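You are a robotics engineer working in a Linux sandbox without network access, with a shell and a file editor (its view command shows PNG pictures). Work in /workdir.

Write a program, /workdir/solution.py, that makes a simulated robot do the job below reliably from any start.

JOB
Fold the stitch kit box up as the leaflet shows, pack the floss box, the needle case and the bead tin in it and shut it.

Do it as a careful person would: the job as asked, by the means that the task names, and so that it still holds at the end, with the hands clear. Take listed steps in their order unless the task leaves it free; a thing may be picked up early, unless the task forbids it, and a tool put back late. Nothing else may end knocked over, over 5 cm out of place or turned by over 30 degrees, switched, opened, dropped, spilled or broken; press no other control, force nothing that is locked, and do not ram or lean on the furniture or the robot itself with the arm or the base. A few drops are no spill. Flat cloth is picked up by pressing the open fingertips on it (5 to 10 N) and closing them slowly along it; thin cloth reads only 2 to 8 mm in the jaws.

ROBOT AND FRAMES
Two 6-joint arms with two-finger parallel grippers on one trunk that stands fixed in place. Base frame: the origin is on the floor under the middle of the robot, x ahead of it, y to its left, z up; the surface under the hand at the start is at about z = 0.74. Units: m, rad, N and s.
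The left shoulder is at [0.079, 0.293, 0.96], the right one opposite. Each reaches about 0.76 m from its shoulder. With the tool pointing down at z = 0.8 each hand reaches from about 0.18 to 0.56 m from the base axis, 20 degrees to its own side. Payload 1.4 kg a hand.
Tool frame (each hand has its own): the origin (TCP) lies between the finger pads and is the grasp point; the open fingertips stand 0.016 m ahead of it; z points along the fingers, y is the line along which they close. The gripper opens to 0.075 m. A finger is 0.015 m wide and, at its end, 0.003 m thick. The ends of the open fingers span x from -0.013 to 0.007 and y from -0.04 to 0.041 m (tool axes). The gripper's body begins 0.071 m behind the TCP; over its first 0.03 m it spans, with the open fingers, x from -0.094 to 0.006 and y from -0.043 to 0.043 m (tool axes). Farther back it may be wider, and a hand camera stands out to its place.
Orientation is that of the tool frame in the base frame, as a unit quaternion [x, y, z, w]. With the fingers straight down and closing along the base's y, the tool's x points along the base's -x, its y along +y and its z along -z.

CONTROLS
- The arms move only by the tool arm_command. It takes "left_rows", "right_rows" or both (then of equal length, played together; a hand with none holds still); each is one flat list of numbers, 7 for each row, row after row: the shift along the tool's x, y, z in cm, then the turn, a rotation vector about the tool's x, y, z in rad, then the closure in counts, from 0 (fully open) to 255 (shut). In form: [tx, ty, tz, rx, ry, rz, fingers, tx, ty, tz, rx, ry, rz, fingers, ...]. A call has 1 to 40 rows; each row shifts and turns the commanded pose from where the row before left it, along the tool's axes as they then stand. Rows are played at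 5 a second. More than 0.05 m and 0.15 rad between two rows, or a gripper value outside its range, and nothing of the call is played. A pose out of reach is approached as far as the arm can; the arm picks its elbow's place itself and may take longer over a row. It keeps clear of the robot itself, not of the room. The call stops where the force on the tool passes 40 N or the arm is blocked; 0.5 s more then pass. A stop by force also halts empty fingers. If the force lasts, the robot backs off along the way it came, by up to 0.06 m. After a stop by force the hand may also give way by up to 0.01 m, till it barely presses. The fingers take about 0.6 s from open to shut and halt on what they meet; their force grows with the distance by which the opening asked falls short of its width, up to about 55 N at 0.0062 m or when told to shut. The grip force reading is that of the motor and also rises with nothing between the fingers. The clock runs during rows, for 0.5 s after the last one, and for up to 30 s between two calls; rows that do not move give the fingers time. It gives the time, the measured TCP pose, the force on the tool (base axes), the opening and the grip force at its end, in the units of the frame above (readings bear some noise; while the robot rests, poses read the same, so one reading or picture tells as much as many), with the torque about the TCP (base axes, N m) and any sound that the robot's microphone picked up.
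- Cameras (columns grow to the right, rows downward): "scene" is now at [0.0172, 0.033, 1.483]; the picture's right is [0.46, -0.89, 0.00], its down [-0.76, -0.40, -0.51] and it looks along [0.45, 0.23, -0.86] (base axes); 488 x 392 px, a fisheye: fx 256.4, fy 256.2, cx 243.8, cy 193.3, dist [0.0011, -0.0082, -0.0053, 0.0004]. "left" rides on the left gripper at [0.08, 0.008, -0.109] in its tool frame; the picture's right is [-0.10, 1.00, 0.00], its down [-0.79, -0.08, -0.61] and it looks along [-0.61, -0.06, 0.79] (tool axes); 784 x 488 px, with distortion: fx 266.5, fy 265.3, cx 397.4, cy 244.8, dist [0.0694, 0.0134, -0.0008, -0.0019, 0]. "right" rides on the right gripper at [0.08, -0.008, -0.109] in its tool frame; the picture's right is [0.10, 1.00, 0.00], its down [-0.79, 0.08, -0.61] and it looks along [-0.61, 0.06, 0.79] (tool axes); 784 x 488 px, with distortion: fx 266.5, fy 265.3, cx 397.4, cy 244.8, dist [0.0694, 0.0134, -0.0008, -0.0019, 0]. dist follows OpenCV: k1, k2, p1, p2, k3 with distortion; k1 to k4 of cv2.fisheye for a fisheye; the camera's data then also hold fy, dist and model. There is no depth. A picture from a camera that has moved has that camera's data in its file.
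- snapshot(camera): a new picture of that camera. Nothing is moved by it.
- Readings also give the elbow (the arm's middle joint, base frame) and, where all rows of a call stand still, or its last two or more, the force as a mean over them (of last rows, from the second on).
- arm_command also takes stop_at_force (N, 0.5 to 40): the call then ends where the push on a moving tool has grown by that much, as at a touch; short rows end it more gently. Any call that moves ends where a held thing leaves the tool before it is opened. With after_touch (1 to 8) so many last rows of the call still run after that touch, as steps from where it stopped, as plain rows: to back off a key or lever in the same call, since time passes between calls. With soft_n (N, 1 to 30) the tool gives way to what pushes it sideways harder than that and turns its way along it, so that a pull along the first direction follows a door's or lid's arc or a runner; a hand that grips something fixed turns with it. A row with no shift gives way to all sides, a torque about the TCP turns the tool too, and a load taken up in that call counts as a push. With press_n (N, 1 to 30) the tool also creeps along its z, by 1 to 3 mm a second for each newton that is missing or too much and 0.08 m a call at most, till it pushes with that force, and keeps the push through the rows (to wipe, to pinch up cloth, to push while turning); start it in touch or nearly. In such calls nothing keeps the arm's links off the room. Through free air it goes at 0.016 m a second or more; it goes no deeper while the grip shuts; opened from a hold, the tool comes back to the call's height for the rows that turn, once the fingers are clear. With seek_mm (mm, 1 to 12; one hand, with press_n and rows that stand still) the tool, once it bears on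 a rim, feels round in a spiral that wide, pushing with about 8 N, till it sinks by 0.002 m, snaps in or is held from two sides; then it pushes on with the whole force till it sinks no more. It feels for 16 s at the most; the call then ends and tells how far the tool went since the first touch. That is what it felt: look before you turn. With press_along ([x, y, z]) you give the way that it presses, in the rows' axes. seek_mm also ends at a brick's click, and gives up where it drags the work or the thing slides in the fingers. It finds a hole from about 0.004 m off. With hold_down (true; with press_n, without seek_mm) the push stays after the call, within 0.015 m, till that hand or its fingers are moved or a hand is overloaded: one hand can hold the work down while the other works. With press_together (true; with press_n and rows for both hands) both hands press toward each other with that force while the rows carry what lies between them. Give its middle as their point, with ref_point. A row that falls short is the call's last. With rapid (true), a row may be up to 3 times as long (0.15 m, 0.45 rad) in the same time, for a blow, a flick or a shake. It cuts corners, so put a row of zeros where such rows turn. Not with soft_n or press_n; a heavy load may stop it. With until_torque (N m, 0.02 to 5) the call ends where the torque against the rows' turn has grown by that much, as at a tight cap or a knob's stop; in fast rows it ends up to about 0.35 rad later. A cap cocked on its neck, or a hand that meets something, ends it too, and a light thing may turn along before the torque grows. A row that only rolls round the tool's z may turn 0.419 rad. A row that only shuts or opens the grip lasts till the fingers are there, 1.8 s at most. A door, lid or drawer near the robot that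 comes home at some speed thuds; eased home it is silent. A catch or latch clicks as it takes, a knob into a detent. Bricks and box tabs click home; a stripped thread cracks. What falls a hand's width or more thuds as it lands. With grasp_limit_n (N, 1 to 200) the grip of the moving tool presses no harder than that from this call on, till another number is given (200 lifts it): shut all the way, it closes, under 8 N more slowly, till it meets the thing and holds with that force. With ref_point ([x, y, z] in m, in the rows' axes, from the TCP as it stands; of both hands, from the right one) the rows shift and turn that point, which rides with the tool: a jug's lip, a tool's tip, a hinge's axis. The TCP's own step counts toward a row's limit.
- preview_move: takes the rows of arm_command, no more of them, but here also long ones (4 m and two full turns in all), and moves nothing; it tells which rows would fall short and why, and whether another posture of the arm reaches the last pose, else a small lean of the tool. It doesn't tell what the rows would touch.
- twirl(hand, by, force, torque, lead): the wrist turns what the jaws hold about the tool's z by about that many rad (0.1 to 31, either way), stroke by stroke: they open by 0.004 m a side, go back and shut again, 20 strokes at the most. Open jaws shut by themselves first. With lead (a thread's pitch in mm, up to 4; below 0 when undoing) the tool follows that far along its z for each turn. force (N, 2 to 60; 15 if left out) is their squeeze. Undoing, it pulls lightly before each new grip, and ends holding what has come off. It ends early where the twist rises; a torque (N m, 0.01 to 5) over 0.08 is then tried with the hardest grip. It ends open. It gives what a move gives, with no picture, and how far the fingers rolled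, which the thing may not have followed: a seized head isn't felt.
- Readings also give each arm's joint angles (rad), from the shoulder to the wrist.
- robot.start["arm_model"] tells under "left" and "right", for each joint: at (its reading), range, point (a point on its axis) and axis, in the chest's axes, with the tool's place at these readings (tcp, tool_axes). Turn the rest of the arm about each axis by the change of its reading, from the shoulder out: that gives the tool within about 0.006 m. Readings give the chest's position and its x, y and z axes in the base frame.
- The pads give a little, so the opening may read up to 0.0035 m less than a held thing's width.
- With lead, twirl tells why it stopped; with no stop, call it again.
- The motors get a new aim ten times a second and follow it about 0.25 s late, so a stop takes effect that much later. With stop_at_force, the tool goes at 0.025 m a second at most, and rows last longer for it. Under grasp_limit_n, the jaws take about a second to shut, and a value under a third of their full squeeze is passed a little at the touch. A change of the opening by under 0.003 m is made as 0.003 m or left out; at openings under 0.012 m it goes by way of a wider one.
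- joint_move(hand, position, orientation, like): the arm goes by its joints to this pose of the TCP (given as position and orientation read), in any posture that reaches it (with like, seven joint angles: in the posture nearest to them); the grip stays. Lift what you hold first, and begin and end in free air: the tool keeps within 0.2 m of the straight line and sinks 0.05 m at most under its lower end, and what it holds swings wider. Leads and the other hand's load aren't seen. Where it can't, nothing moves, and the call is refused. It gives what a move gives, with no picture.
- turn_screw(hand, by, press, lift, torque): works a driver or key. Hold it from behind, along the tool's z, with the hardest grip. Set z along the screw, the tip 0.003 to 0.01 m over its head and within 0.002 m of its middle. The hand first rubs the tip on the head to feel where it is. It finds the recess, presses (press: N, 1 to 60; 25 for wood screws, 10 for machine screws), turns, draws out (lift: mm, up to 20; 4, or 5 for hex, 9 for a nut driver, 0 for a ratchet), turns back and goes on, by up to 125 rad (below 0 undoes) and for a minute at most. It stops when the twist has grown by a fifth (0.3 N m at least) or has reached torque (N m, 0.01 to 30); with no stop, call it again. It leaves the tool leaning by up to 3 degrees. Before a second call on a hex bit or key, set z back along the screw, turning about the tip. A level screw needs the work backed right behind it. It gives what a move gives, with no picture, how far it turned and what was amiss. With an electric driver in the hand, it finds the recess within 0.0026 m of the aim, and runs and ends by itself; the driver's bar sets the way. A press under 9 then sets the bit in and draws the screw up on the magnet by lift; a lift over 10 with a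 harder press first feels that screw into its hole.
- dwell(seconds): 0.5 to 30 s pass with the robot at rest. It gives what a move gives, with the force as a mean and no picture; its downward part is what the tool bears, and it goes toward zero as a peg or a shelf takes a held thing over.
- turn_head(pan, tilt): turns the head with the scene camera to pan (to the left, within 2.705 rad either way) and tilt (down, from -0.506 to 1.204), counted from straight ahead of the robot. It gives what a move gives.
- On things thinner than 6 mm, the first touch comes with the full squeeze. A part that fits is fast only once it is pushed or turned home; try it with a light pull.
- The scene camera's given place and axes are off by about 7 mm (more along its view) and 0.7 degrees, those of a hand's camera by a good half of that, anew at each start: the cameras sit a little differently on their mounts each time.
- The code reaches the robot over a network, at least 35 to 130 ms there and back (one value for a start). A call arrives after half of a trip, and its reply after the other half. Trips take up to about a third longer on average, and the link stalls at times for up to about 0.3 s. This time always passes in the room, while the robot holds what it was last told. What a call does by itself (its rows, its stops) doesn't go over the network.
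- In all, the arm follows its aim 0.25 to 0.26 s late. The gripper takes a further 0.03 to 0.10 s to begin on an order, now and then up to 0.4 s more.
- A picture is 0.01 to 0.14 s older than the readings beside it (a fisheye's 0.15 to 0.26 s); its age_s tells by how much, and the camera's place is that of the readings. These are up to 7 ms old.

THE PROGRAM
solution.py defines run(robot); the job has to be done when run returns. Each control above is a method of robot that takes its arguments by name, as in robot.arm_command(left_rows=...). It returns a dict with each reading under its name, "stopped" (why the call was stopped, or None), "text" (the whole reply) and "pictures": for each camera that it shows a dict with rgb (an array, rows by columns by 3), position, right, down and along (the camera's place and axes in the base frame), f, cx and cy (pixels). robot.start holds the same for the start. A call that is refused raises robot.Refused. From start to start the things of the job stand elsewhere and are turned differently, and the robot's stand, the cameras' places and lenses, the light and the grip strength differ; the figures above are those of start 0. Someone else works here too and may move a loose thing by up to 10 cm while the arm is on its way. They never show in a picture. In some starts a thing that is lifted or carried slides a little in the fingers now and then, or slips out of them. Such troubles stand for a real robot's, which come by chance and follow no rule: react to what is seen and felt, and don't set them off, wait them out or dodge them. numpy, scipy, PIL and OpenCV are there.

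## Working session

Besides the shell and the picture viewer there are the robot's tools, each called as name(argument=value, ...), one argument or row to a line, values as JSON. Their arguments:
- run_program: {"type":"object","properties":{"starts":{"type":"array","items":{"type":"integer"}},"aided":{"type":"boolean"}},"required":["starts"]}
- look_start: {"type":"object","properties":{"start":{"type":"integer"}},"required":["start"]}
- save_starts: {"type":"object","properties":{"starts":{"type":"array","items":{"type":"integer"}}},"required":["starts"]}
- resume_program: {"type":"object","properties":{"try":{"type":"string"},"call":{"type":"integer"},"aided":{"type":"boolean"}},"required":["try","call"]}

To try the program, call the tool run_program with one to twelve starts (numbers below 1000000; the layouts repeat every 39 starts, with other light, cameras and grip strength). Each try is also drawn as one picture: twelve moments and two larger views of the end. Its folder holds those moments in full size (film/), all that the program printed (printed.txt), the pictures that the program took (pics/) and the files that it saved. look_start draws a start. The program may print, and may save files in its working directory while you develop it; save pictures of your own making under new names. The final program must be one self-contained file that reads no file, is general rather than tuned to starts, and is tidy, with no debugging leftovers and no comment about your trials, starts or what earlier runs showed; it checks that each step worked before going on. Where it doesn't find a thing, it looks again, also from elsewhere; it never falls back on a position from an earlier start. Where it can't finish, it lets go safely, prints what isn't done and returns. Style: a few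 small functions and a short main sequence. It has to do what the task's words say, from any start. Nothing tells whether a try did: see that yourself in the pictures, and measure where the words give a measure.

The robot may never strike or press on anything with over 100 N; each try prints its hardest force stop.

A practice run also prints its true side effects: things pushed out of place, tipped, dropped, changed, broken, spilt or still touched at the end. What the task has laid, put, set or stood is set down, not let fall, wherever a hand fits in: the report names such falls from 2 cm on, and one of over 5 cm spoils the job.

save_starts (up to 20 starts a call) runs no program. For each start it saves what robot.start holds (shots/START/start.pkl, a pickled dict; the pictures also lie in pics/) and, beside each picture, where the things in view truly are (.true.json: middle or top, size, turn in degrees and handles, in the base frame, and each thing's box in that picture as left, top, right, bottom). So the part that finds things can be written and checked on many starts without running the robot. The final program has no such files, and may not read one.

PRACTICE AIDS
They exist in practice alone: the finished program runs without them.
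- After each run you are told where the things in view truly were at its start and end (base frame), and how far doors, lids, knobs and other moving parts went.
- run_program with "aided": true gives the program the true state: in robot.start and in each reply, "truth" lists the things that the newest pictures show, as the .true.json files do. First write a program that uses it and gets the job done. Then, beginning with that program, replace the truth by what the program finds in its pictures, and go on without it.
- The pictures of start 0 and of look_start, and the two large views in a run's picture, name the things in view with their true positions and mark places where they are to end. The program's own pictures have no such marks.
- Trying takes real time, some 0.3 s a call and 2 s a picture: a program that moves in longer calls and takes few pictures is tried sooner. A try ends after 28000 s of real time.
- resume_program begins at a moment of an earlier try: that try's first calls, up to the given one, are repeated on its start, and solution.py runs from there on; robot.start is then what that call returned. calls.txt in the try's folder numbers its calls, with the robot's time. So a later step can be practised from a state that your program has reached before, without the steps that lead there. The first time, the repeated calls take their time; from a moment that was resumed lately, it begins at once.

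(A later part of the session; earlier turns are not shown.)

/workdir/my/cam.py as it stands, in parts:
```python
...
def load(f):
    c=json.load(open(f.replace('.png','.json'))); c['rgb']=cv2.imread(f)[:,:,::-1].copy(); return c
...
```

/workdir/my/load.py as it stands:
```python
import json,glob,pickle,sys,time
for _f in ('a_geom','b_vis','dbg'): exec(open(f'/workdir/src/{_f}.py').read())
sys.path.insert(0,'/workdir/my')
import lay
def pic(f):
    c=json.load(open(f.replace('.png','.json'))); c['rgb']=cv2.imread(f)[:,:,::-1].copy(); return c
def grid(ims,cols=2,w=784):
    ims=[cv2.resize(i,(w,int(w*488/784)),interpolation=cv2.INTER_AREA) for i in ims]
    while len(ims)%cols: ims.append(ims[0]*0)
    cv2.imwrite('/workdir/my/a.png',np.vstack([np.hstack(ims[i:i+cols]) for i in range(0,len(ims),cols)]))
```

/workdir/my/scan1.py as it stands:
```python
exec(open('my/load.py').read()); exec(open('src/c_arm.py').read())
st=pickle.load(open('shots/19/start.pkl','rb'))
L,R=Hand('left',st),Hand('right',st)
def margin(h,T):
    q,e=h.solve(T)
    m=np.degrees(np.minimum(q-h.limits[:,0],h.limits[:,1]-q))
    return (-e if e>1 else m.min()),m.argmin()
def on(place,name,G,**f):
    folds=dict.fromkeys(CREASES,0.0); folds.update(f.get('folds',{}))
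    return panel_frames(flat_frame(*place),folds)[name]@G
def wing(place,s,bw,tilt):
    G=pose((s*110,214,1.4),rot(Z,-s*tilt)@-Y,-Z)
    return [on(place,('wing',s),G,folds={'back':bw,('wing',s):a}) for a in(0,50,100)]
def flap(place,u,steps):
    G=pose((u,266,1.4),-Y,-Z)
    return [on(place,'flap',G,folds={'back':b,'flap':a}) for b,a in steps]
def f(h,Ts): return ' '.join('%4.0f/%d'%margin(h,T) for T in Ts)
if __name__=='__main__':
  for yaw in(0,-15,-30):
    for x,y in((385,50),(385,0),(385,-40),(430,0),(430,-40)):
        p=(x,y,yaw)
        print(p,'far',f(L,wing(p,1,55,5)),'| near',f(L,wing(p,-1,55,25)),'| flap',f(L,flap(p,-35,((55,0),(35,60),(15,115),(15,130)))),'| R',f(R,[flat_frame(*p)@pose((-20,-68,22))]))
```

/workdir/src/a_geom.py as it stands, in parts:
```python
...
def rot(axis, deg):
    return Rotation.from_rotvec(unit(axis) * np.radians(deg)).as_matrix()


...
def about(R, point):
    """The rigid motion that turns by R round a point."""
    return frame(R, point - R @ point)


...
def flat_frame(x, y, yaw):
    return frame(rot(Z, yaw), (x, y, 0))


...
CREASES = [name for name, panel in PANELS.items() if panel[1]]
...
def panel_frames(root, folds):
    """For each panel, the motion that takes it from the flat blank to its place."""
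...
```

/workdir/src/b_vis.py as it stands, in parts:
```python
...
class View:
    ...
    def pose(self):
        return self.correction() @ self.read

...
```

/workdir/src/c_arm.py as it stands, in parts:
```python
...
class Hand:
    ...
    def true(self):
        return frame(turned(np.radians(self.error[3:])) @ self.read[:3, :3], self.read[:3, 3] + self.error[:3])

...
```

```bash
cd /workdir; ls start0/pics; cat runs/046_start19/log.txt | cut -c1-220; ls runs/046_start19 runs/044_start19 | head -60; grep -n "" runs/044_start19/log.txt | cut -c1-200 | head -50
```

```text
000_left.json
000_left.png
000_right.json
000_right.png
000_scene.json
000_scene.png
===== back
168 look n170 place[388.9  56.5   0.6] r[-1.2 -0.2 -3.9  0.2 -2.3 -2.8] | box[389.  61.   2.] -1 t0 FW89.4 WT86.3 IW92.8 LS91 LFE90? LBE85 RS89 RFE90? RBE90
169 gripped   t298 r[-18.2 -72.   16. ] F[-2 -1 -1] w9 | box[389.  60.   2.] -1 t0 FW89.5 WT86.5 IW94.1 LS91 LFE90? LBE85 RS89 RFE90? RBE90
170 shifted   t299 r[-18.8 -72.8  14.2] F[-1 -2 -4] w9 | box[386. -11.   2.] 4 t0 FW89.5 WT86.5 IW94.1 LS91 LFE90? LBE85 RS89 RFE90? RBE90
   >>171 right hand out of reach, approached as far as the arm can: row 8 (row 8: joint 4 at its end (1 is at the shoulder); short by 0.012 m and 0.07 rad)
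172 backward  t301 r[-19.  -59.8  88.2] F[-5 -2  0] w9 | box[383.  -3.  43.] 4 t25 BW14 LID10 LBE85 LLW2
   >>173 right hand out of reach, approached as far as the arm can: row 1 (row 1: joint 4 at its end (1 is at the shoulder); short by 0.01 m and 0.087 rad)
174 level     t302 r[-19.1 -59.7  87.8] F[8 8 0] w9 | box[383.  -3.  43.] 4 t25 BW15 LID10 LBE85 LLW2
175 tipped    t305 l[ -5.5 319.5  20. ] F[ 3  2 -3] r[-18.9 -72.5  14.6] F[-2 -2 -2] w9 | box[385. -23.   6.] 4 t4 FW89.5 WT86.8 IW93.7 LS91 LFE90? LBE85 LLW1 RS89 RFE90? RBE90
177 under     t306 l[ -6.6 271.8  15.8] F[-3 -4  3] r[-18.4 -73.1  14.3] F[-4 -2 -1] w9 | box[385. -23.   6.] 4 t4 FW89.5 WT86.8 IW93.8 LS91 LFE90? LBE85 LLW1 RS89 RFE90? RBE90
178 level     t307 l[ -5.8 269.8  37.7] F[-2 -2  3] r[-20.2 -70.7  14.4] F[ 3  3 -5] w9 | box[386. -24.   2.] 4 t0 FW90.0 WT86.8 IW93.8 LID5 LS91 LFE90? LBE85 LLW1 RS89 RFE90? RBE90
180 55        t310 l[ -6.  176.6 130.7] F[ 1 -2  0] r[-19.  -70.8  14.5] F[ 2  2 -4] w9 | box[386. -26.   2.] 3 t0 FW90.4 WT86.8 IW93.8 LID42 FL2 LS91 LFE90? LBE85 LLW1 RS89 RFE90? RBE90
181 90        t313 l[ 0.  72.3 59.9] F[ 4 -3 -2] r[-19.  -70.8  14.5] F[ 1  1 -6] w9 | box[386. -26.   1.] 3 t0 BW16 LID110 FL1 LLW1
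183 dwelt     t319 l[-0.  72.1 59.9] F[ 1 -2 -1] r[-19.  -70.8  14.5] F[ 2  2 -6] w9 | box[386. -26.   1.] 3 t0 BW15 LID111 FL1 LLW1
184 off       t323 l[-10.3 258.1 210.5] F[1 0 1] r[-19.  -70.8  14.5] F[ 1  1 -5] w9 | box[386. -26.   1.] 3 t0 FW90.4 WT86.8 IW93.8 BW4 LID60 FL1 LS91 LFE90? LBE85 LLW1 RS89 RFE90? RBE90
##### back call 184 t323 None box[386. -26.   1.] 3 t0 FW90.4 WT86.8 IW93.8 BW4 LID60 FL1 LS91 LFE90? LBE85 LLW1 RS89 RFE90? RBE90
===== wing1
185 shifted   t324 r[-19.4 -72.3  14.7] F[11  0 -4] w9 | box[408. -29.   2.] 29 t0 FW90.1 WT86.7 IW93.9 BW3 LID59 FL1 LS91 LFE90? LBE85 LLW1? RS89 RFE90? RBE90
186 above     t325 l[109.3 231.9 148.2] F[ 0  0 -2] w60 | box[409. -29.   1.] 29 t0 FW90.1 WT86.7 IW93.9 BW3 LID59 FL1 LS91 LFE90? LBE85 LLW1? RS89 RFE90? RBE90
188 look n269 place[407.8 -31.5  28.9] BW37 h[-0.2  1.2 -6.2  0.1 -0.   0.1] l[-0.6 -5.8 -1.5  0.6 -3.5  0.7] | box[409. -29.   1.] 29 t0 FW90.1 WT86.7 IW93.9 BW3 LID59? FL1 LS91 LFE90? LBE85 LLW1? RS89 RFE90 RBE90
189 grip      t332 l[109.7 186.5  88.4] F[0 0 0] r[-19.1 -71.8  15. ] F[ 4  0 -2] w9 | box[409. -29.   1.] 29 t0 FW90.0 WT86.7 IW93.9 BW3? LID59 FL1 LS91 LFE90? LBE85 LLW1? RS89 RFE90 RBE90
191 tw60      t335 l[ 93.9 140.6 128.8] F[-5  3  0] r[-19.1 -71.8  15. ] F[ 1  0 -3] w9 | box[409. -29.   1.] 29 t0 FW90.0 WT86.7 IW93.9 BW3? LID59 FL1 LS91 LFE90? LBE85 LLW1? RS89 RFE90 RBE90
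193 tw120     t338 l[ 64.7 132.4 134.7] F[-3  3  0] r[-19.1 -71.8  15. ] F[ 2 -1 -3] w9 | box[409. -29.   1.] 29 t0 FW90.0 WT86.7 IW93.9 BW3? LID59 FL1 LS91 LFE90? LBE85 LLW1? RS89 RFE90 RBE90
195 tw145     t339 l[ 56.7 140.  129.5] F[0 0 0] r[-19.1 -71.7  15. ] F[ 3 -1 -4] w9 | box[409. -29.   1.] 29 t0 FW90.0 WT86.7 IW93.9 BW3? LID59 FL1 LS91 LFE90? LBE85 LLW1? RS89 RFE90 RBE90
197 tw160     t341 l[ 53.1 145.6 126. ] F[-2  4  0] r[-19.1 -71.8  15. ] F[ 2 -1 -4] w9 | box[409. -29.   1.] 29 t0 FW90.0 WT86.7 IW93.9 BW3? LID59 FL1 LS91 LFE90? LBE85 LLW1? RS89 RFE90 RBE90
198 dwelt     t344 l[ 53.  145.7 125.8] F[-1  1  0] | box[409. -29.   1.] 29 t0 FW90.0 WT86.7 IW93.9 BW3? LID59 FL1 LS91 LFE90? LBE85 LLW1? RS89 RFE90 RBE90
200 off       t349 l[ 79.3 172.4 195.6] F[-1  2  1] w25 r[-19.  -71.8  15. ] F[ 3  0 -4] w9 | box[409. -29.   1.] 29 t0 FW90.0 WT86.7 IW93.9 BW3 LID59? FL1 LS91 LFE90? LBE85 LLW1? RS89 RFE90 RBE90
##### wing1 call 200 t349 None box[409. -29.   1.] 29 t0 FW90.0 WT86.7 IW93.9 BW3 LID59? FL1 LS91 LFE90? LBE85 LLW1? RS89 RFE90 RBE90
===== wing2
201 shifted   t350 r[-18.3 -71.9  15.2] F[ 5  0 -4] w9 | box[448. -33.   1.] 28 t0 FW90.0 WT86.7 IW93.9 BW3 LID59 FL1 LS91 LFE90? LBE85 LLW1? RS89 RFE90 RBE90
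202 above     t354 l[-105.4  236.8  138.3] F[ 0  1 -1] w60 | box[449. -33.   1.] 28 t0 FW90.0 WT86.7 IW93.9 BW3 LID59? FL1 LS91 LFE90? LBE85 LLW1 RS89 RFE90 RBE90
204 look n254 place[448. -35.  28.] BW41 h[-0.2  1.2 -6.2  0.1 -0.   0.1] l[-3.2 -5.1  0.4 -4.5 -2.4 -2.6] | box[449. -33.   1.] 28 t0 FW90.0 WT86.7 IW93.9 BW3 LID59 FL1 LS91 LFE90? LBE85 LLW1 RS89 RFE90? RBE90
   >>205 left hand out of reach, approached as far as the arm can: row 6 (row 6: the arm would meet the robot's body; short by 0.007 m and 0.0 rad)
205 grip      t356 l[-112.   181.4  106.4] F[ 0 -2  0] w60 r[-19.1 -71.5  15.4] F[ 5 -1 -3] w9 | box[449. -33.   1.] 28 t0 FW90.0 WT86.7 IW93.9 BW3 LID59 FL1 LS91 LFE90? LBE85 LLW1 RS89 RFE90? RBE90
207 tw60      t359 l[-98.5 138.5 134.4] F[1 2 0] w11 r[-19.  -71.6  15.4] F[ 4  0 -3] w9 | box[449. -33.   1.] 28 t0 FW90.0 WT86.7 IW93.9 BW3 LID59 FL1 LS91 LFE90? LBE85 LLW1 RS89 RFE90? RBE90
209 tw120     t362 l[-69.4 131.9 136.9] F[ 1 -1  0] r[-19.  -71.6  15.4] F[ 5 -1 -3] w9 | box[449. -33.   1.] 28 t0 FW90.0 WT86.7 IW93.9 BW3 LID59 FL1 LS91 LFE90? LBE85 LLW1 RS89 RFE90? RBE90
211 tw145     t364 l[-59.5 137.3 133.4] F[ 0  0 -1] r[-19.  -71.6  15.4] F[ 5  0 -2] w9 | box[449. -33.   1.] 28 t0 FW90.0 WT86.7 IW93.9 BW3 LID59 FL1 LS91 LFE90? LBE85 LLW1 RS89 RFE90? RBE90
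213 tw160     t365 l[-56.5 143.7 126.5] F[1 0 0] r[-19.  -71.5  15.4] F[ 5 -1 -4] w9 | box[449. -33.   1.] 28 t0 FW90.0 WT86.7 IW93.9 BW3 LID59 FL1 LS91 LFE90? LBE85 LLW1 RS89 RFE90? RBE90
214 dwelt     t369 l[-56.5 143.7 126.6] F[0 2 1] | box[449. -33.   1.] 28 t0 FW90.0 WT86.7 IW93.9 BW3 LID59 FL1 LS91 LFE90? LBE85 LLW1 RS89 RFE90? RBE90
216 off       t373 l[-84.6 171.5 198.5] F[1 1 3] w25 r[-19.  -71.6  15.4] F[ 5  0 -4] w9 | box[449. -33.   1.] 28 t0 FW90.0 WT86.7 IW93.9 BW3 LID59 FL1 LS91 LFE90? LBE85 LLW1 RS89 RFE90? RBE90
##### wing2 call 216 t373 None box[449. -33.   1.] 28 t0 FW90.0 WT86.7 IW93.9 BW3 LID59 FL1 LS91 LFE90? LBE85 LLW1 RS89 RFE90? RBE90
===== flap
218 shifted   t378 r[-18.9 -70.6  15.3] F[ 0  1 -5] w9 | box[392.  36.   1.] 0 t0 FW90.5 WT86.7 IW93.9 BW3 LID59 FL1 LS91 LFE90? LBE85 LLW1 RS89 RFE90? RBE90
219 above     t380 l[-34.4 268.8 169.2] F[ 0  0 -2] w50 | box[392.  36.   1.] 0 t0 FW90.5 WT86.7 IW93.9 BW3 LID59 FL1 LS91 LFE90? LBE85 LLW1 RS89 RFE90? RBE90
221 look n169 place[391.8  37.3   1.9] BW52 h[-0.2  1.2 -6.2  0.1 -0.   0.1] l[ 0.9 -4.5  0.5 -5.3 -2.1  1.3] | box[392.  36.   1.] 0 t0 FW90.5 WT86.7 IW93.9 BW3 LID59 FL1 LS91 LFE90? LBE85 LLW1 RS89 RFE90? RBE90
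222 grip      t386 l[-36.  191.1 156.8] F[ 2 -1 -1] w2 r[-19.1 -70.4  15.6] F[-4 -1 -5] w9 | box[392.  36.   1.] 0 t0 FW90.5 WT86.7 IW93.9 BW3 LID60 FL-2 LS91 LFE90? LBE85 LLW1 RS89 RFE90? RBE90
223 tw0.3     t388 l[-36.  212.1 142.5] F[-1 -2 -4] w2 r[-19.1 -70.4  15.5] F[-4 -1 -5] w9 | box[392.  36.   1.] 0 t0 FW90.5 WT86.7 IW93.9 LID53 FL13 LS91 LFE90? LBE85 LLW1 RS89 RFE90? RBE90
   >>224 stopped in row 5 (left hand): the held thing left the tool; the commanded pose is now the measured one
225 tw0.6     t390 l[-38.2 220.6 111.3] F[ 0  0 -1] r[-20.1 -69.8  15.7] F[-2  1 -4] w9 | box[392.  37.   1.] 0 t0 FW90.3 WT86.7 IW93.9 LID45 LS91 LFE90? LBE85 LLW1 RS89 RFE90? RBE90
226 tw0.8     t392 l[-38.4 227.1  89.9] F[ 3 -2 -1] r[-20.1 -69.7  15.8] F[-2  1 -3] w9 | box[392.  37.   1.] 0 t0 FW90.3 WT86.7 IW93.9 LID37 LS91 LFE90? LBE85 LLW1 RS89 RFE90? RBE90
227 tw1       t393 l[-37.4 230.3  67.4] F[-2  0  1] r[-20.3 -70.4  15.8] F[-1  1 -4] w9 | box[392.  38.   1.] 0 t0 FW90.3 WT86.7 IW93.9 LID25 LS91 LFE90? LBE85 LLW1 RS89 RFE90? RBE90?
228 dwelt     t396 l[-37.3 230.2  67.4] F[ 1 -1 -1] | box[392.  38.   1.] 0 t0 FW90.3 WT86.7 IW93.9 LID26 LS91 LFE90? LBE85 LLW1 RS89 RFE90? RBE90?
229 off       t399 l[-38.2 175.2 188. ] F[ 3 -2  2] w40 r[-19.  -70.4  15.7] F[-1  1 -4] w9 | box[392.  38.   1.] -1 t0 FW90.3 WT86.7 IW93.9 LID37 LS91 LFE90? LBE85 LLW1 RS89 RFE90? RBE90
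##### flap call 229 t399 None box[392.  38.   1.] -1 t0 FW90.3 WT86.7 IW93.9 LID37 LS91 LFE90? LBE85 LLW1 RS89 RFE90? RBE90
runs/044_start19:
back.pkl
calls.txt
film
film.png
fit168.jpg
fit180.jpg
fit190.jpg
fit201.jpg
flap.pkl
log.txt
pics
printed.txt
solution.py
wing1.pkl
wing2.pkl

runs/046_start19:
back.pkl
calls.txt
film
film.png
fit168.jpg
fit187.jpg
fit188.jpg
fit203.jpg
fit204.jpg
fit220.jpg
fit221.jpg
flap.pkl
log.txt
pics
printed.txt
solution.py
wing1.pkl
wing2.pkl
1:===== back
2:168 look n169 place[388.9  56.5   0.6] r[-1.2 -0.2 -3.9  0.2 -2.3 -2.8] | box[389.  61.   2.] -1 t0 FW89.4 WT86.3 IW92.8 LS91 LFE90? LBE85 RS89 RFE90? RBE90
3:169 gripped   t298 r[-18.2 -71.8  16.6] F[-2 -1 -1] w9 | box[389.  60.   2.] -1 t0 FW89.5 WT86.5 IW94.1 LS91 LFE90? LBE85 RS89 RFE90? RBE90
4:170 shifted   t299 r[-18.4 -73.1  15.1] F[-5 -4 -4] w9 | box[386.  19.   2.] -1 t0 FW89.5 WT86.5 IW94.1 LS91 LFE90? LBE85 RS89 RFE90? RBE90
5:171 tipped    t302 l[ -7.3 312.5  20.6] F[ 3  1 -1] r[-17.7 -73.3  14.5] F[-2 -2 -1] w9 | box[386.  14.  13.] -1 t9 FW89.5 WT86.5 IW94.1 LS91 LFE90? LBE85 RS89 RFE90? RBE90
6:173 under     t303 l[ -5.7 262.6  17.4] F[-4 -2  2] r[-17.7 -73.4  14.5] F[-2 -2 -1] w9 | box[386.  14.  13.] -1 t9 FW89.5 WT86.5 IW94.1 LS91 LFE90? LBE85 RS89 RFE90? RBE90
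7:174 level     t304 l[ -6.9 261.3  38.5] F[-2 -2  1] r[-19.9 -71.5  15.2] F[-4  0 -6] w9 | box[388.  13.   3.] -1 t2 FW90.0 WT86.5 IW94.1 LID6 LS91 LFE90? LBE85 RS89 RFE90? RBE90
8:175 40        t306 l[ -6.9 225.6 120.7] F[-2 -3  2] r[-20.  -71.8  15. ] F[ 0  2 -7] w9 | box[388.  13.   4.] -1 t2 FW90.5 WT86.8 IW93.8 LID15 FL3 LS91 LFE90? LBE85 RS89 RFE90? RBE90
9:176 96        t310 l[ -5.8  51.2 196.9] F[ 2 -1  0] r[-20.1 -72.1  15. ] F[ 1  2 -6] w9 | box[388.  13.   3.] -1 t2 FW90.0 WT86.8 IW93.8 BW84 LID12 FL2 LS91 LFE90? LBE89 RS89 RFE90? RBE90?
10:177 off       t313 l[ -9.6 252.2 181.3] F[2 2 1] r[-20.2 -71.1  15. ] F[ 1  2 -5] w9 | box[388.  12.   3.] -1 t1 FW89.5 WT86.8 IW93.8 BW35 LID2 FL2 LS91 LFE90? LBE86 RS89 RFE90? RBE90
11:##### back call 177 t313 None box[388.  12.   3.] -1 t1 FW89.5 WT86.8 IW93.8 BW35 LID2 FL2 LS91 LFE90? LBE86 RS89 RFE90? RBE90
12:===== wing1
13:178 shifted   t315 r[-18.  -72.4  15.2] F[ 8 -1 -2] w9 | box[407. -25.   1.] 28 t0 FW89.5 WT86.8 IW93.8 BW35 LID1 FL1 LS91 LFE90? LBE86 RS89 RFE90? RBE90
14:179 above     t317 l[104.8 194.6 165.1] F[-6  1  0] w50 | box[407. -25.   1.] 28 t0 FW89.5 WT86.8 IW93.8 BW35 LID1 FL1 LS91 LFE90? LBE86 RS89 RFE90? RBE90
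15:180 look n58 place[410.4 -30.   28.6] BW53 l[-0.8 -6.6 -0.8 -0.1 -3.8  1. ] | box[407. -25.   1.] 28 t0 FW89.5 WT86.8 IW93.8 BW35? LID1? FL1 LS91 LFE90 LBE86 RS89 RFE90 RBE90
16:181 grip      t322 l[109.6 155.8 117.5] F[ 0 -1  0] r[-17.8 -72.2  15.4] F[ 3 -1 -4] w9 | box[407. -25.   1.] 28 t0 FW89.5 WT86.8 IW93.8 BW35? LID1 FL1 LS91 LFE90 LBE86 RS89 RFE90 RBE90?
17:182 tw60      t325 l[ 95.7 134.8 131.4] F[-2  0  0] r[-17.7 -72.2  15.4] F[ 3  0 -4] w9 | box[407. -25.   1.] 28 t0 FW89.5 WT86.8 IW93.8 BW35? LID1 FL1 LS91 LFE90 LBE86 RS89 RFE90 RBE90?
18:183 tw120     t328 l[ 66.  134.5 132.8] F[-4  4  0] r[-17.7 -72.2  15.4] F[ 2 -1 -4] w9 | box[407. -25.   1.] 28 t0 FW89.5 WT86.8 IW93.8 BW35? LID1 FL1 LS91 LFE90 LBE86 RS89 RFE90 RBE90?
19:184 tw145     t329 l[ 56.6 141.3 127. ] F[-3  4  0] r[-17.7 -72.2  15.4] F[ 4 -1 -4] w9 | box[407. -25.   1.] 28 t0 FW89.5 WT86.8 IW93.8 BW35? LID1 FL1 LS91 LFE90 LBE86 RS89 RFE90 RBE90?
20:185 tw160     t330 l[ 53.4 146.5 122.5] F[-2  3 -1] r[-17.7 -72.2  15.4] F[ 3  0 -4] w9 | box[407. -25.   1.] 28 t0 FW89.5 WT86.8 IW93.8 BW35? LID1 FL1 LS91 LFE90 LBE86 RS89 RFE90 RBE90?
21:186 dwelt     t334 l[ 53.4 146.6 122.3] F[-1  2  0] | box[407. -25.   1.] 28 t0 FW89.5 WT86.8 IW93.8 BW35? LID1 FL1 LS91 LFE90 LBE86 RS89 RFE90 RBE90?
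22:187 off       t338 l[ 78.9 176.4 191.8] F[-4  3  0] w25 r[-17.6 -72.3  15.4] F[ 3  1 -4] w9 | box[407. -25.   1.] 28 t0 FW89.5 WT86.8 IW93.8 BW35? LID1? FL1 LS91 LFE90 LBE86 RS89 RFE90 RBE90
23:##### wing1 call 187 t338 None box[407. -25.   1.] 28 t0 FW89.5 WT86.8 IW93.8 BW35? LID1? FL1 LS91 LFE90 LBE86 RS89 RFE90 RBE90
24:===== wing2
25:188 shifted   t340 r[-19.2 -71.5  15.4] F[ 2  0 -4] w9 | box[445. -31.   2.] 28 t0 FW89.5 WT86.8 IW93.8 BW35? LID1? FL1 LS91 LFE90 LBE86 RS89 RFE90 RBE90
26:189 above     t343 l[-104.2  184.5  171.1] F[-1  1  0] w50 | box[445. -31.   2.] 28 t0 FW89.5 WT86.7 IW93.8 BW35? LID1? FL1 LS91 LFE90 LBE86 RS89 RFE90 RBE90
27:190 look n66 place[451.9 -32.6  26.5] BW53 l[-2.5 -7.   1.6 -3.4 -2.4 -1.7] | box[445. -31.   2.] 28 t0 FW89.5 WT86.7 IW93.8 BW35? LID1? FL1 LS91 LFE90 LBE86 RS89 RFE90 RBE90
28:191 grip      t348 l[-100.8  151.6  122.9] F[0 1 0] r[-19.1 -71.6  15.6] F[ 3  0 -4] w9 | box[445. -31.   2.] 28 t0 FW89.5 WT86.7 IW93.8 BW35? LID1 FL1 LS91 LFE90 LBE86 RS89 RFE90 RBE90?
29:192 tw60      t351 l[-86.9 139.  133.2] F[ 0 -2  0] r[-19.1 -71.6  15.6] F[ 3 -1 -4] w9 | box[445. -31.   2.] 28 t0 FW89.5 WT86.7 IW93.8 BW35? LID1 FL1 LS91 LFE90 LBE86 RS89 RFE90 RBE90?
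30:193 tw120     t354 l[-58.7 137.2 133.4] F[ 3 -4  1] r[-19.1 -71.6  15.5] F[ 3 -1 -4] w9 | box[445. -31.   2.] 28 t0 FW89.5 WT86.7 IW93.8 BW35? LID1 FL1 LS91 LFE90 LBE86 RS89 RFE90 RBE90?
31:194 tw145     t355 l[-48.9 142.7 129.6] F[ 2 -2 -1] r[-19.  -71.6  15.6] F[ 3 -1 -3] w9 | box[445. -31.   2.] 28 t0 FW89.5 WT86.7 IW93.8 BW35? LID1 FL1 LS91 LFE90 LBE86 RS89 RFE90 RBE90?
32:195 tw160     t356 l[-44.3 148.  125.2] F[ 0  1 -1] r[-19.  -71.6  15.6] F[ 3 -1 -3] w9 | box[445. -31.   2.] 28 t0 FW89.5 WT86.7 IW93.8 BW35? LID1 FL1 LS91 LFE90 LBE86 RS89 RFE90 RBE90?
33:196 dwelt     t360 l[-44.3 148.1 125.1] F[-1  1  0] | box[445. -31.   1.] 28 t0 FW89.5 WT86.7 IW93.8 BW35? LID1 FL1 LS91 LFE90 LBE86 RS89 RFE90 RBE90?
34:197 off       t364 l[-75.5 177.8 193.5] F[0 1 1] w25 r[-17.8 -72.   15.6] F[ 2 -1 -4] w9 | box[445. -31.   1.] 27 t0 FW89.5 WT86.7 IW93.8 BW35? LID1? FL1 LS91 LFE90 LBE86 RS89 RFE90 RBE90
35:##### wing2 call 197 t364 None box[445. -31.   1.] 27 t0 FW89.5 WT86.7 IW93.8 BW35? LID1? FL1 LS91 LFE90 LBE86 RS89 RFE90 RBE90
36:===== flap
37:199 shifted   t369 r[-19.3 -70.7  16.2] F[-7 -3 -3] w9 | box[387.  40.   2.] 1 t0 FW90.1 WT86.8 IW93.8 BW34 LID1? FL1 LS91 LFE90 LBE86 RS89 RFE90 RBE90
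38:200 above     t370 l[-26.8 228.4 201.8] F[-7 -1  0] w50 | box[387.  40.   2.] 1 t0 FW90.0 WT86.8 IW93.8 BW34 LID1? FL1 LS91 LFE90 LBE86 RS89 RFE90 RBE90
39:201 look n128 place[384.2  39.9   0.6] BW53 l[-0.9  0.3  1.1  0.9 -3.9 -0.4] | box[387.  40.   2.] 1 t0 FW90.0 WT86.8 IW93.8 BW34 LID1 FL1 LS91 LFE90? LBE86 RS89 RFE90? RBE90
40:202 grip      t376 l[-32.1 190.9 157.6] F[0 0 0] r[-20.  -70.9  16.1] F[-3  0 -5] w9 | box[387.  40.   2.] 1 t0 FW90.0 WT86.8 IW93.8 BW34 LID1 FL1 LS91 LFE90? LBE86 RS89 RFE90? RBE90
41:203 tw0.3     t377 l[-33.4 208.4 137.8] F[3 0 1] r[-20.1 -70.9  16.1] F[-4  0 -4] w9 | box[387.  40.   2.] 1 t0 FW90.0 WT86.8 IW93.8 BW34? LID1 FL1 LS91 LFE90? LBE86 RS89 RFE90? RBE90
42:204 tw0.6     t379 l[-31.2 223.4 112.1] F[-3  1 -1] r[-20.1 -70.8  16.1] F[-3 -1 -5] w9 | box[387.  40.   1.] 1 t0 FW90.0 WT86.8 IW93.8 BW34? LID1 FL1 LS91 LFE90? LBE86 RS89 RFE90? RBE90
43:205 tw0.8     t380 l[-31.9 230.1  89.9] F[ 1 -1 -2] r[-20.1 -70.8  16.1] F[-3  0 -5] w9 | box[387.  40.   1.] 1 t0 FW90.0 WT86.8 IW93.8 BW28 FL1 LS91 LFE90? LBE86 RS89 RFE90? RBE90?
44:206 tw1       t382 l[-32.1 233.3  67.5] F[ 6 -6 -2] r[-20.2 -70.8  16.1] F[-2  1 -5] w9 | box[387.  40.   1.] 1 t0 FW90.0 WT86.8 IW93.8 BW20 LID-1 FL1 LS91 LFE90? LBE86 RS89 RFE90? RBE90?
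45:207 dwelt     t384 l[-32.1 233.3  67.6] F[ 2 -2  0] | box[387.  40.   1.] 1 t0 FW90.0 WT86.8 IW93.8 BW20 LID-1 FL1 LS91 LFE90? LBE86 RS89 RFE90? RBE90?
46:208 off       t388 l[-31.8 179.7 188.2] F[ 2 -2  2] w40 r[-19.3 -70.7  16.1] F[-2 -1 -5] w9 | box[386.  40.   1.] 1 t0 FW90.0 WT86.8 IW93.8 BW24 LID-1 FL1 LS91 LFE90? LBE86 RS89 RFE90? RBE90
47:##### flap call 208 t388 None box[386.  40.   1.] 1 t0 FW90.0 WT86.8 IW93.8 BW24 LID-1 FL1 LS91 LFE90? LBE86 RS89 RFE90? RBE90
```

View /workdir/start0/pics/000_scene.png

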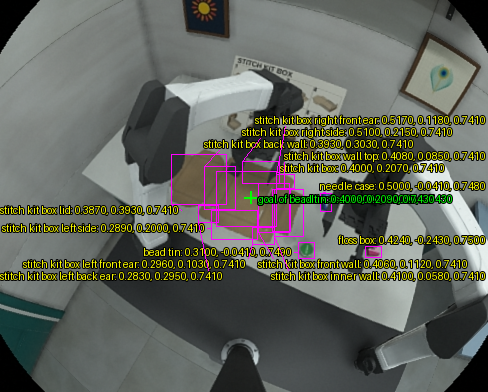

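```bash
cd /workdir; ls my; ls pics | head; cat my/kin.py | head -60; cat my/scan3.py; cat my/fits.py; cat my/mk.sh; python3 -c "
import json
d=json.load(open([f for f in __import__('glob').glob('shots/19/pics/*scene.true.json')][0]))
for t in (d if isinstance(d,list) else d.get('things',d)): print(t)
"
```

```text
_st.py
a.png
b.png
cam.py
e1.py
e2.py
fits.py
geo.py
kin.py
lay.py
lib0.py
lib1.py
load.py
mk.sh
r.sh
rect.npy
scan1.py
scan2.py
scan3.py
scenes.png
sheet.py
t1.py
t2.py
t3.py
t4.py
t5.py
t6.py
t7.py
t8.py
t9.py
tab.py
import numpy as np, pickle
from scipy.spatial.transform import Rotation as Rot
IDX=[0,1,3,4,5,6]
def rodr(a,t):
    K=np.array([[0,-a[2],a[1]],[a[2],0,-a[0]],[-a[1],a[0],0]]);return np.eye(3)+np.sin(t)*K+(1-np.cos(t))*K@K
class Arm:
    def __init__(s,m):
        s.at=np.array(m['at'])[IDX];s.lim=np.array(m['range'])[IDX];s.pt=np.array(m['point'])[IDX]+[0,0,0.96]
        s.ax=np.array(m['axis'])[IDX];s.ax/=np.linalg.norm(s.ax,axis=1)[:,None]
        s.T=np.eye(4);U,_,V=np.linalg.svd(np.array(m['tool_axes']).T);s.T[:3,:3]=U@V;s.T[:3,3]=np.array(m['tcp'])+[0,0,0.96]
    def fk(s,q):
        A=np.eye(4);P=[];X=[]
        for i in range(6):
            P.append(A[:3,:3]@s.pt[i]+A[:3,3]);X.append(A[:3,:3]@s.ax[i])
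            D=np.eye(4);D[:3,:3]=rodr(s.ax[i],q[i]-s.at[i]);D[:3,3]=s.pt[i]-D[:3,:3]@s.pt[i];A=A@D
        T=A@s.T;P=np.array(P);X=np.array(X)
        return T,np.vstack([np.cross(X,T[:3,3]-P).T,X.T]),P
    def ik(s,T,q=None):
        q=np.array([0.5,0.9,1.1,0.6,1.57,0]) if q is None else q.copy()
        for i in range(40):
            A,J,_=s.fk(q);e=np.r_[T[:3,3]-A[:3,3],Rot.from_matrix(T[:3,:3]@A[:3,:3].T).as_rotvec()*0.2];J=J*np.array([1,1,1,.2,.2,.2])[:,None]
            if np.linalg.norm(e)<1e-4:break
            d=J.T@np.linalg.solve(J@J.T+1e-4*np.eye(6),e);q=np.clip(q+d/max(1,abs(d).max()/0.4),s.lim[:,0],s.lim[:,1])
        return q,np.linalg.norm(e),np.minimum(q-s.lim[:,0],s.lim[:,1]-q).min()
d=pickle.load(open('/workdir/shots/0/start.pkl','rb'))
ARM={h:Arm(d['arm_model'][h]) for h in('left','right')}
exec(open('my/scan1.py').read().split("if __name__")[0])
for p in((385,10,0),(385,-20,0),(385,-20,10),(430,-20,10),(430,-40,10)):
  for u in(-20,-40):
    B=flat_frame(*p); G=B@pose((u,-68,18))
    print(p,u,f(R,[about(rot(-B[:3,0],a),apply(B,(0,71.6,0)))@G for a in(0,20,30,35,40)]))
import sys,glob,cv2,numpy as np
# fits.py RUN cols n1 n2 ... (no numbers: all)
d=glob.glob(f'/workdir/runs/{int(sys.argv[1]):03d}_*'+(sys.argv[1].split(':')[1] if ':' in sys.argv[1] else ''))[0] if ':' not in sys.argv[1] else glob.glob(f'/workdir/runs/*{sys.argv[1].split(":")[0]}*start{sys.argv[1].split(":")[1]}')[0]
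cols=int(sys.argv[2]); fs=[f'{d}/fit{int(n):03d}.jpg' for n in sys.argv[3:]] or sorted(glob.glob(d+'/fit*.jpg'))[:12]
W={1:784,2:700,3:520,4:400}[cols]; ims=[]
for f in fs:
    im=cv2.resize(cv2.imread(f),(W,W*488//784),interpolation=cv2.INTER_AREA); cv2.putText(im,f[-7:-4],(5,18),0,0.6,(0,255,255),2); ims.append(im)
while len(ims)%cols: ims.append(ims[0]*0)
cv2.imwrite('/workdir/my/a.png',np.vstack([np.hstack(ims[i:i+cols]) for i in range(0,len(ims),cols)]))
#!/bin/bash
# usage: mk.sh file...  -> solution.py = library + debug + given files
cd /workdir; cat src/[a-d]_*.py src/dbg.py "$@" src/harness.py > solution.py
{'name': 'stitch kit box', 'centre': [0.433, 0.048, 0.741], 'size': [0.173, 0.143, 0.003], 'yaw': -1.0, 'tilt': 0, 'foot_top_z': [0.74, 0.743], 'box': [188, 304, 238, 340]}
{'name': 'floss box', 'centre': [0.342, -0.232, 0.75], 'size': [0.075, 0.042, 0.02], 'yaw': 161.0, 'tilt': 0, 'foot_top_z': [0.74, 0.76], 'box': [295, 311, 312, 338]}
{'name': 'stitch kit box inside', 'top': [0.433, 0.05, 0.743], 'size': [0.146, 0.106], 'yaw': -1.0}
{'name': 'needle case', 'centre': [0.529, -0.203, 0.748], 'size': [0.06, 0.032, 0.017], 'yaw': -123.0, 'tilt': 0, 'foot_top_z': [0.74, 0.757], 'box': [274, 271, 293, 287]}
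{'name': 'bead tin', 'centre': [0.316, -0.334, 0.749], 'size': [0.044, 0.044, 0.018], 'yaw': -19.0, 'tilt': 0, 'foot_top_z': [0.74, 0.758], 'box': [328, 317, 345, 333]}
{'name': 'stitch kit box left side', 'centre': [0.322, 0.049, 0.741], 'moves': 'turns', 'axis': [0.01, 1.0, 0.0], 'pivot': [0.346, 0.049, 0.741], 'now': 0.0, 'shut_open': [90.0, 0.0], 'box': [191, 333, 238, 353]}
{'name': 'stitch kit box left front ear', 'centre': [0.321, -0.049, 0.741], 'handles': [[0.331, -0.071, 0.741]], 'moves': 'turns', 'axis': [-1.0, 0.01, 0.0], 'pivot': [0.321, -0.019, 0.741], 'now': -0.0, 'shut_open': [90.0, 0.0], 'box': [237, 333, 258, 348]}
{'name': 'stitch kit box left back ear', 'centre': [0.323, 0.144, 0.741], 'handles': [[0.333, 0.164, 0.741]], 'moves': 'turns', 'axis': [1.0, -0.01, 0.0], 'pivot': [0.322, 0.117, 0.741], 'now': 0.0, 'shut_open': [90.0, 0.0], 'box': [173, 336, 193, 352]}
{'name': 'stitch kit box front wall', 'centre': [0.432, -0.048, 0.741], 'moves': 'turns', 'axis': [-1.0, 0.01, 0.0], 'pivot': [0.432, -0.024, 0.741], 'now': -0.0, 'shut_open': [90.0, 0.0], 'box': [238, 287, 254, 335]}
{'name': 'stitch kit box wall top', 'centre': [0.432, -0.075, 0.741], 'moves': 'turns', 'axis': [-1.0, 0.01, 0.0], 'pivot': [0.432, -0.072, 0.741], 'now': -0.0, 'shut_open': [90.0, 0.0], 'box': [246, 287, 256, 332]}
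{'name': 'stitch kit box back wall', 'centre': [0.434, 0.144, 0.741], 'moves': 'turns', 'axis': [1.0, -0.01, 0.0], 'pivot': [0.434, 0.119, 0.741], 'now': -0.0, 'shut_open': [90.0, 0.0], 'box': [172, 294, 191, 339]}
{'name': 'stitch kit box inner wall', 'centre': [0.432, -0.102, 0.741], 'handles': [[0.431, -0.118, 0.741]], 'moves': 'turns', 'axis': [-1.0, 0.01, 0.0], 'pivot': [0.432, -0.079, 0.741], 'now': 0.0, 'shut_open': [90.0, 0.0], 'box': [249, 287, 271, 332]}
{'name': 'stitch kit box left lid wing', 'centre': [0.334, 0.238, 0.741], 'handles': [[0.321, 0.249, 0.741]], 'moves': 'turns', 'axis': [0.01, 1.0, 0.0], 'pivot': [0.353, 0.235, 0.741], 'now': 0.0, 'shut_open': [90.0, 0.0], 'box': [137, 332, 176, 351]}
{'name': 'stitch kit box lid', 'centre': [0.435, 0.234, 0.741], 'moves': 'turns', 'axis': [1.0, -0.01, 0.0], 'pivot': [0.434, 0.167, 0.741], 'now': 0.0, 'shut_open': [90.0, 0.0], 'box': [130, 292, 182, 341]}
{'name': 'stitch kit box right side', 'centre': [0.544, 0.047, 0.741], 'moves': 'turns', 'axis': [-0.01, -1.0, 0.0], 'pivot': [0.519, 0.047, 0.741], 'now': 0.0, 'shut_open': [90.0, 0.0], 'box': [220, 279, 231, 285]}
{'name': 'stitch kit box right front ear', 'centre': [0.543, -0.051, 0.741], 'handles': [[0.538, -0.073, 0.741]], 'moves': 'turns', 'axis': [-1.0, 0.01, 0.0], 'pivot': [0.544, -0.021, 0.741], 'now': -0.0, 'shut_open': [90.0, 0.0], 'box': [231, 277, 249, 287]}
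```

```bash
cd /workdir; python3 - <<'E'
import cv2,glob
# find a picture with the leaflet well seen
fs=sorted(glob.glob('shots/19/pics/*.png'))+sorted(glob.glob('runs/040_start19/film/*'))
print(fs)
E
cat my/scan1.py; cat my/lay.py | head -30; ls runs/040_start19/pics | tail -5
```

```text
['shots/19/pics/000_left.png', 'shots/19/pics/000_right.png', 'shots/19/pics/000_scene.png', 'runs/040_start19/film/00_256s.png', 'runs/040_start19/film/01_256s.png', 'runs/040_start19/film/02_274s.png', 'runs/040_start19/film/03_274s.png', 'runs/040_start19/film/04_274s.png', 'runs/040_start19/film/05_274s.png', 'runs/040_start19/film/06_288s.png', 'runs/040_start19/film/07_288s.png', 'runs/040_start19/film/08_288s.png', 'runs/040_start19/film/09_288s.png', 'runs/040_start19/film/10_290s.png', 'runs/040_start19/film/11_290s.png']
exec(open('my/load.py').read()); exec(open('src/c_arm.py').read())
st=pickle.load(open('shots/19/start.pkl','rb'))
L,R=Hand('left',st),Hand('right',st)
def margin(h,T):
    q,e=h.solve(T)
    m=np.degrees(np.minimum(q-h.limits[:,0],h.limits[:,1]-q))
    return (-e if e>1 else m.min()),m.argmin()
def on(place,name,G,**f):
    folds=dict.fromkeys(CREASES,0.0); folds.update(f.get('folds',{}))
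    return panel_frames(flat_frame(*place),folds)[name]@G
def wing(place,s,bw,tilt):
    G=pose((s*110,214,1.4),rot(Z,-s*tilt)@-Y,-Z)
    return [on(place,('wing',s),G,folds={'back':bw,('wing',s):a}) for a in(0,50,100)]
def flap(place,u,steps):
    G=pose((u,266,1.4),-Y,-Z)
    return [on(place,'flap',G,folds={'back':b,'flap':a}) for b,a in steps]
def f(h,Ts): return ' '.join('%4.0f/%d'%margin(h,T) for T in Ts)
if __name__=='__main__':
  for yaw in(0,-15,-30):
    for x,y in((385,50),(385,0),(385,-40),(430,0),(430,-40)):
        p=(x,y,yaw)
        print(p,'far',f(L,wing(p,1,55,5)),'| near',f(L,wing(p,-1,55,25)),'| flap',f(L,flap(p,-35,((55,0),(35,60),(15,115),(15,130)))),'| R',f(R,[flat_frame(*p)@pose((-20,-68,22))]))
import json,glob,numpy as np,pickle
EDGE=dict(zip(range(39),[190,230,228,226,212,328,266,192,230,194,314,282,224,184,220,274,226,228,234,180,232,188,272,232,276,230,226,318,184,202,226,280,228,226,228,222,272,290,222]))
def truth(s):
    T={}
    for f in glob.glob(f'/workdir/shots/{s}/pics/*.true.json'):
        d=json.load(open(f)); d=d if isinstance(d,list) else d.get('things',d)
        for t in d: T[t['name']]=t
    return T
if __name__=='__main__':
  for s in range(39):
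    T=truth(s); b=T['stitch kit box']; c=np.array(b['centre'][:2]); a=np.radians(b['yaw']); R=np.array([[np.cos(a),-np.sin(a)],[np.sin(a),np.cos(a)]])
    o=f"{s:2d} e{EDGE[s]} box{(c*1000).round().astype(int)} {b['yaw']:5.0f} "
    for n in('floss box','needle case','bead tin','leaflet'):
        if n in T:
            p=np.array(T[n]['centre'][:2]); o+=f" {n[:1]}{(p*1000).round().astype(int)}"+(f"uv{((p-c)@R*1000).round().astype(int)}" if n!='leaflet' else f"{T[n].get('yaw',0):.0f}")
    print(o)
195_right.json
195_right.png
197_right.json
197_right.png
```

View /workdir/runs/044_start19/film.png

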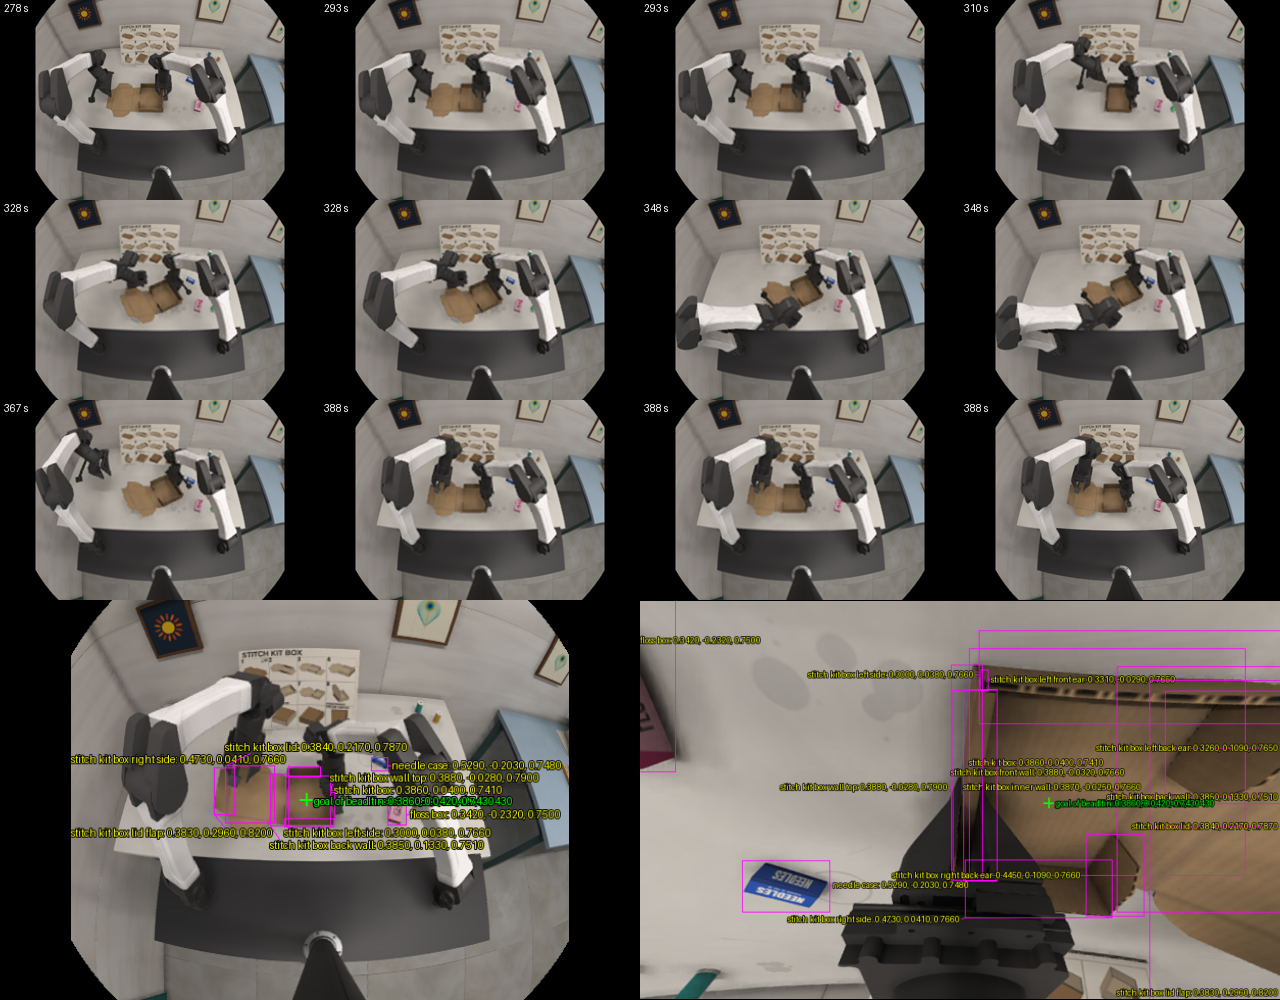

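```bash
cd /workdir; cat > my/scan4.py <<'E'
exec(open('my/scan1.py').read().split("if __name__")[0])
def root(p,t): return flat_frame(*p)@about(rot(X,t),np.array([0,-73.,0]))
def fr(p,t,**f):
    folds=dict.fromkeys(CREASES,0.0); folds.update(f.get('folds',{})); return panel_frames(root(p,t),folds)
if __name__=='__main__':
 for p in((385,50,0),(385,0,0),(385,-30,0),(420,0,0),(420,0,15),(420,-20,25)):
  for t in (35,45):
    G=lambda off:pose((0,237+off,1.4),-Y,-Z)
    print(p,t,'R',f(R,[root(p,a)@pose((-20,-68,18)) for a in(0,t)]),'L',f(L,[fr(p,t)['lid']@G(80),fr(p,t)['lid']@G(0)]+[fr(p,0,folds={'back':b})['lid']@G(0) for b in(t,60,92)]))
E
python3 my/scan4.py; python3 - <<'E'
import pickle,numpy as np
st=pickle.load(open('/workdir/shots/19/start.pkl','rb'))
print(np.degrees(st['arm_model']['left']['range']).round())
E
```

```text
(385, 50, 0) 35 R   39/3   57/4 L  -44/3   15/3   24/3   31/3   15/3
(385, 50, 0) 45 R   39/3   47/4 L  -31/3   17/3   30/3   31/3   15/3
(385, 0, 0) 35 R   44/3   55/4 L    3/3   27/3   34/4   36/3   11/3
(385, 0, 0) 45 R   44/3   45/4 L    3/3   26/3   39/3   36/3   11/3
(385, -30, 0) 35 R   46/3   54/4 L    9/3   33/4   33/4   38/3    7/3
(385, -30, 0) 45 R   46/3   44/4 L    8/3   30/3   43/4   38/3    7/3
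(420, 0, 0) 35 R   39/3   55/4 L   -4/3   24/3   32/3   32/3    3/3
(420, 0, 0) 45 R   39/3   44/4 L   -5/3   22/3   35/3   32/3    3/3
(420, 0, 15) 35 R   35/3   45/3 L   26/3   34/4   33/4   48/3    8/3
(420, 0, 15) 45 R   35/3   43/4 L   22/3   44/3   44/4   48/3    8/3
(420, -20, 25) 35 R   34/3   29/3 L   35/4   36/2   28/2   53/2    8/3
(420, -20, 25) 45 R   34/3   22/3 L   37/3   53/2   35/2   53/2    8/3
[[-148.  173.]
 [ -88.  118.]
 [   0.    0.]
 [   2.  175.]
 [ -88.   88.]
 [   2.  178.]
 [-118.  118.]]
```

```bash
cd /workdir; cat > my/scan5.py <<'E'
exec(open('my/scan4.py').read().split("if __name__")[0])
def wing(p,t,b,s,turns,tw=12):
    G=lambda off:pose((s*111,217+off,1.4),rot(Z,-s*tw)@-Y,-s*Z)
    k=('wing',s)
    return [fr(p,t,folds={'back':b,k:turns[0]})[k]@G(50)]+[fr(p,t,folds={'back':b,k:a})[k]@G(0) for a in turns]+[fr(p,t,folds={'back':b,k:90})[k]@G(60)]
def flap(p,steps,u=-30):
    G=lambda off:pose((u,267+off,1.4),-Y,-Z)
    return [fr(p,0,folds={'back':steps[0][0]})['flap']@G(40)]+[fr(p,0,folds={'back':b,'flap':a})['flap']@G(0) for b,a in steps]
if __name__=='__main__':
 for p in((400,-20,0),(400,-20,15),(430,-20,15),(430,-20,28),(460,-20,28),(460,20,28),(430,20,15),(430,-20,40)):
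  for t,b in ((5,50),(15,50)):
    print(p,t,'far',f(L,wing(p,t,b,1,(0,80,160))),'| near',f(L,wing(p,t,b,-1,(0,15,80,160))),'| flap',f(L,flap(p,((50,0),(35,65),(18,125),(10,145)))) if t==5 else '')
E
python3 my/scan5.py
```

```text
Traceback (most recent call last):
  File "/workdir/my/scan5.py", line 1, in <module>
    exec(open('my/scan4.py').read().split("if __name__")[0])
    ~~~~^^^^^^^^^^^^^^^^^^^^^^^^^^^^^^^^^^^^^^^^^^^^^^^^^^^^
  File "<string>", line 1
    exec(open('my/scan1.py').read().split("
                                          ^
SyntaxError: unterminated string literal (detected at line 1)
```

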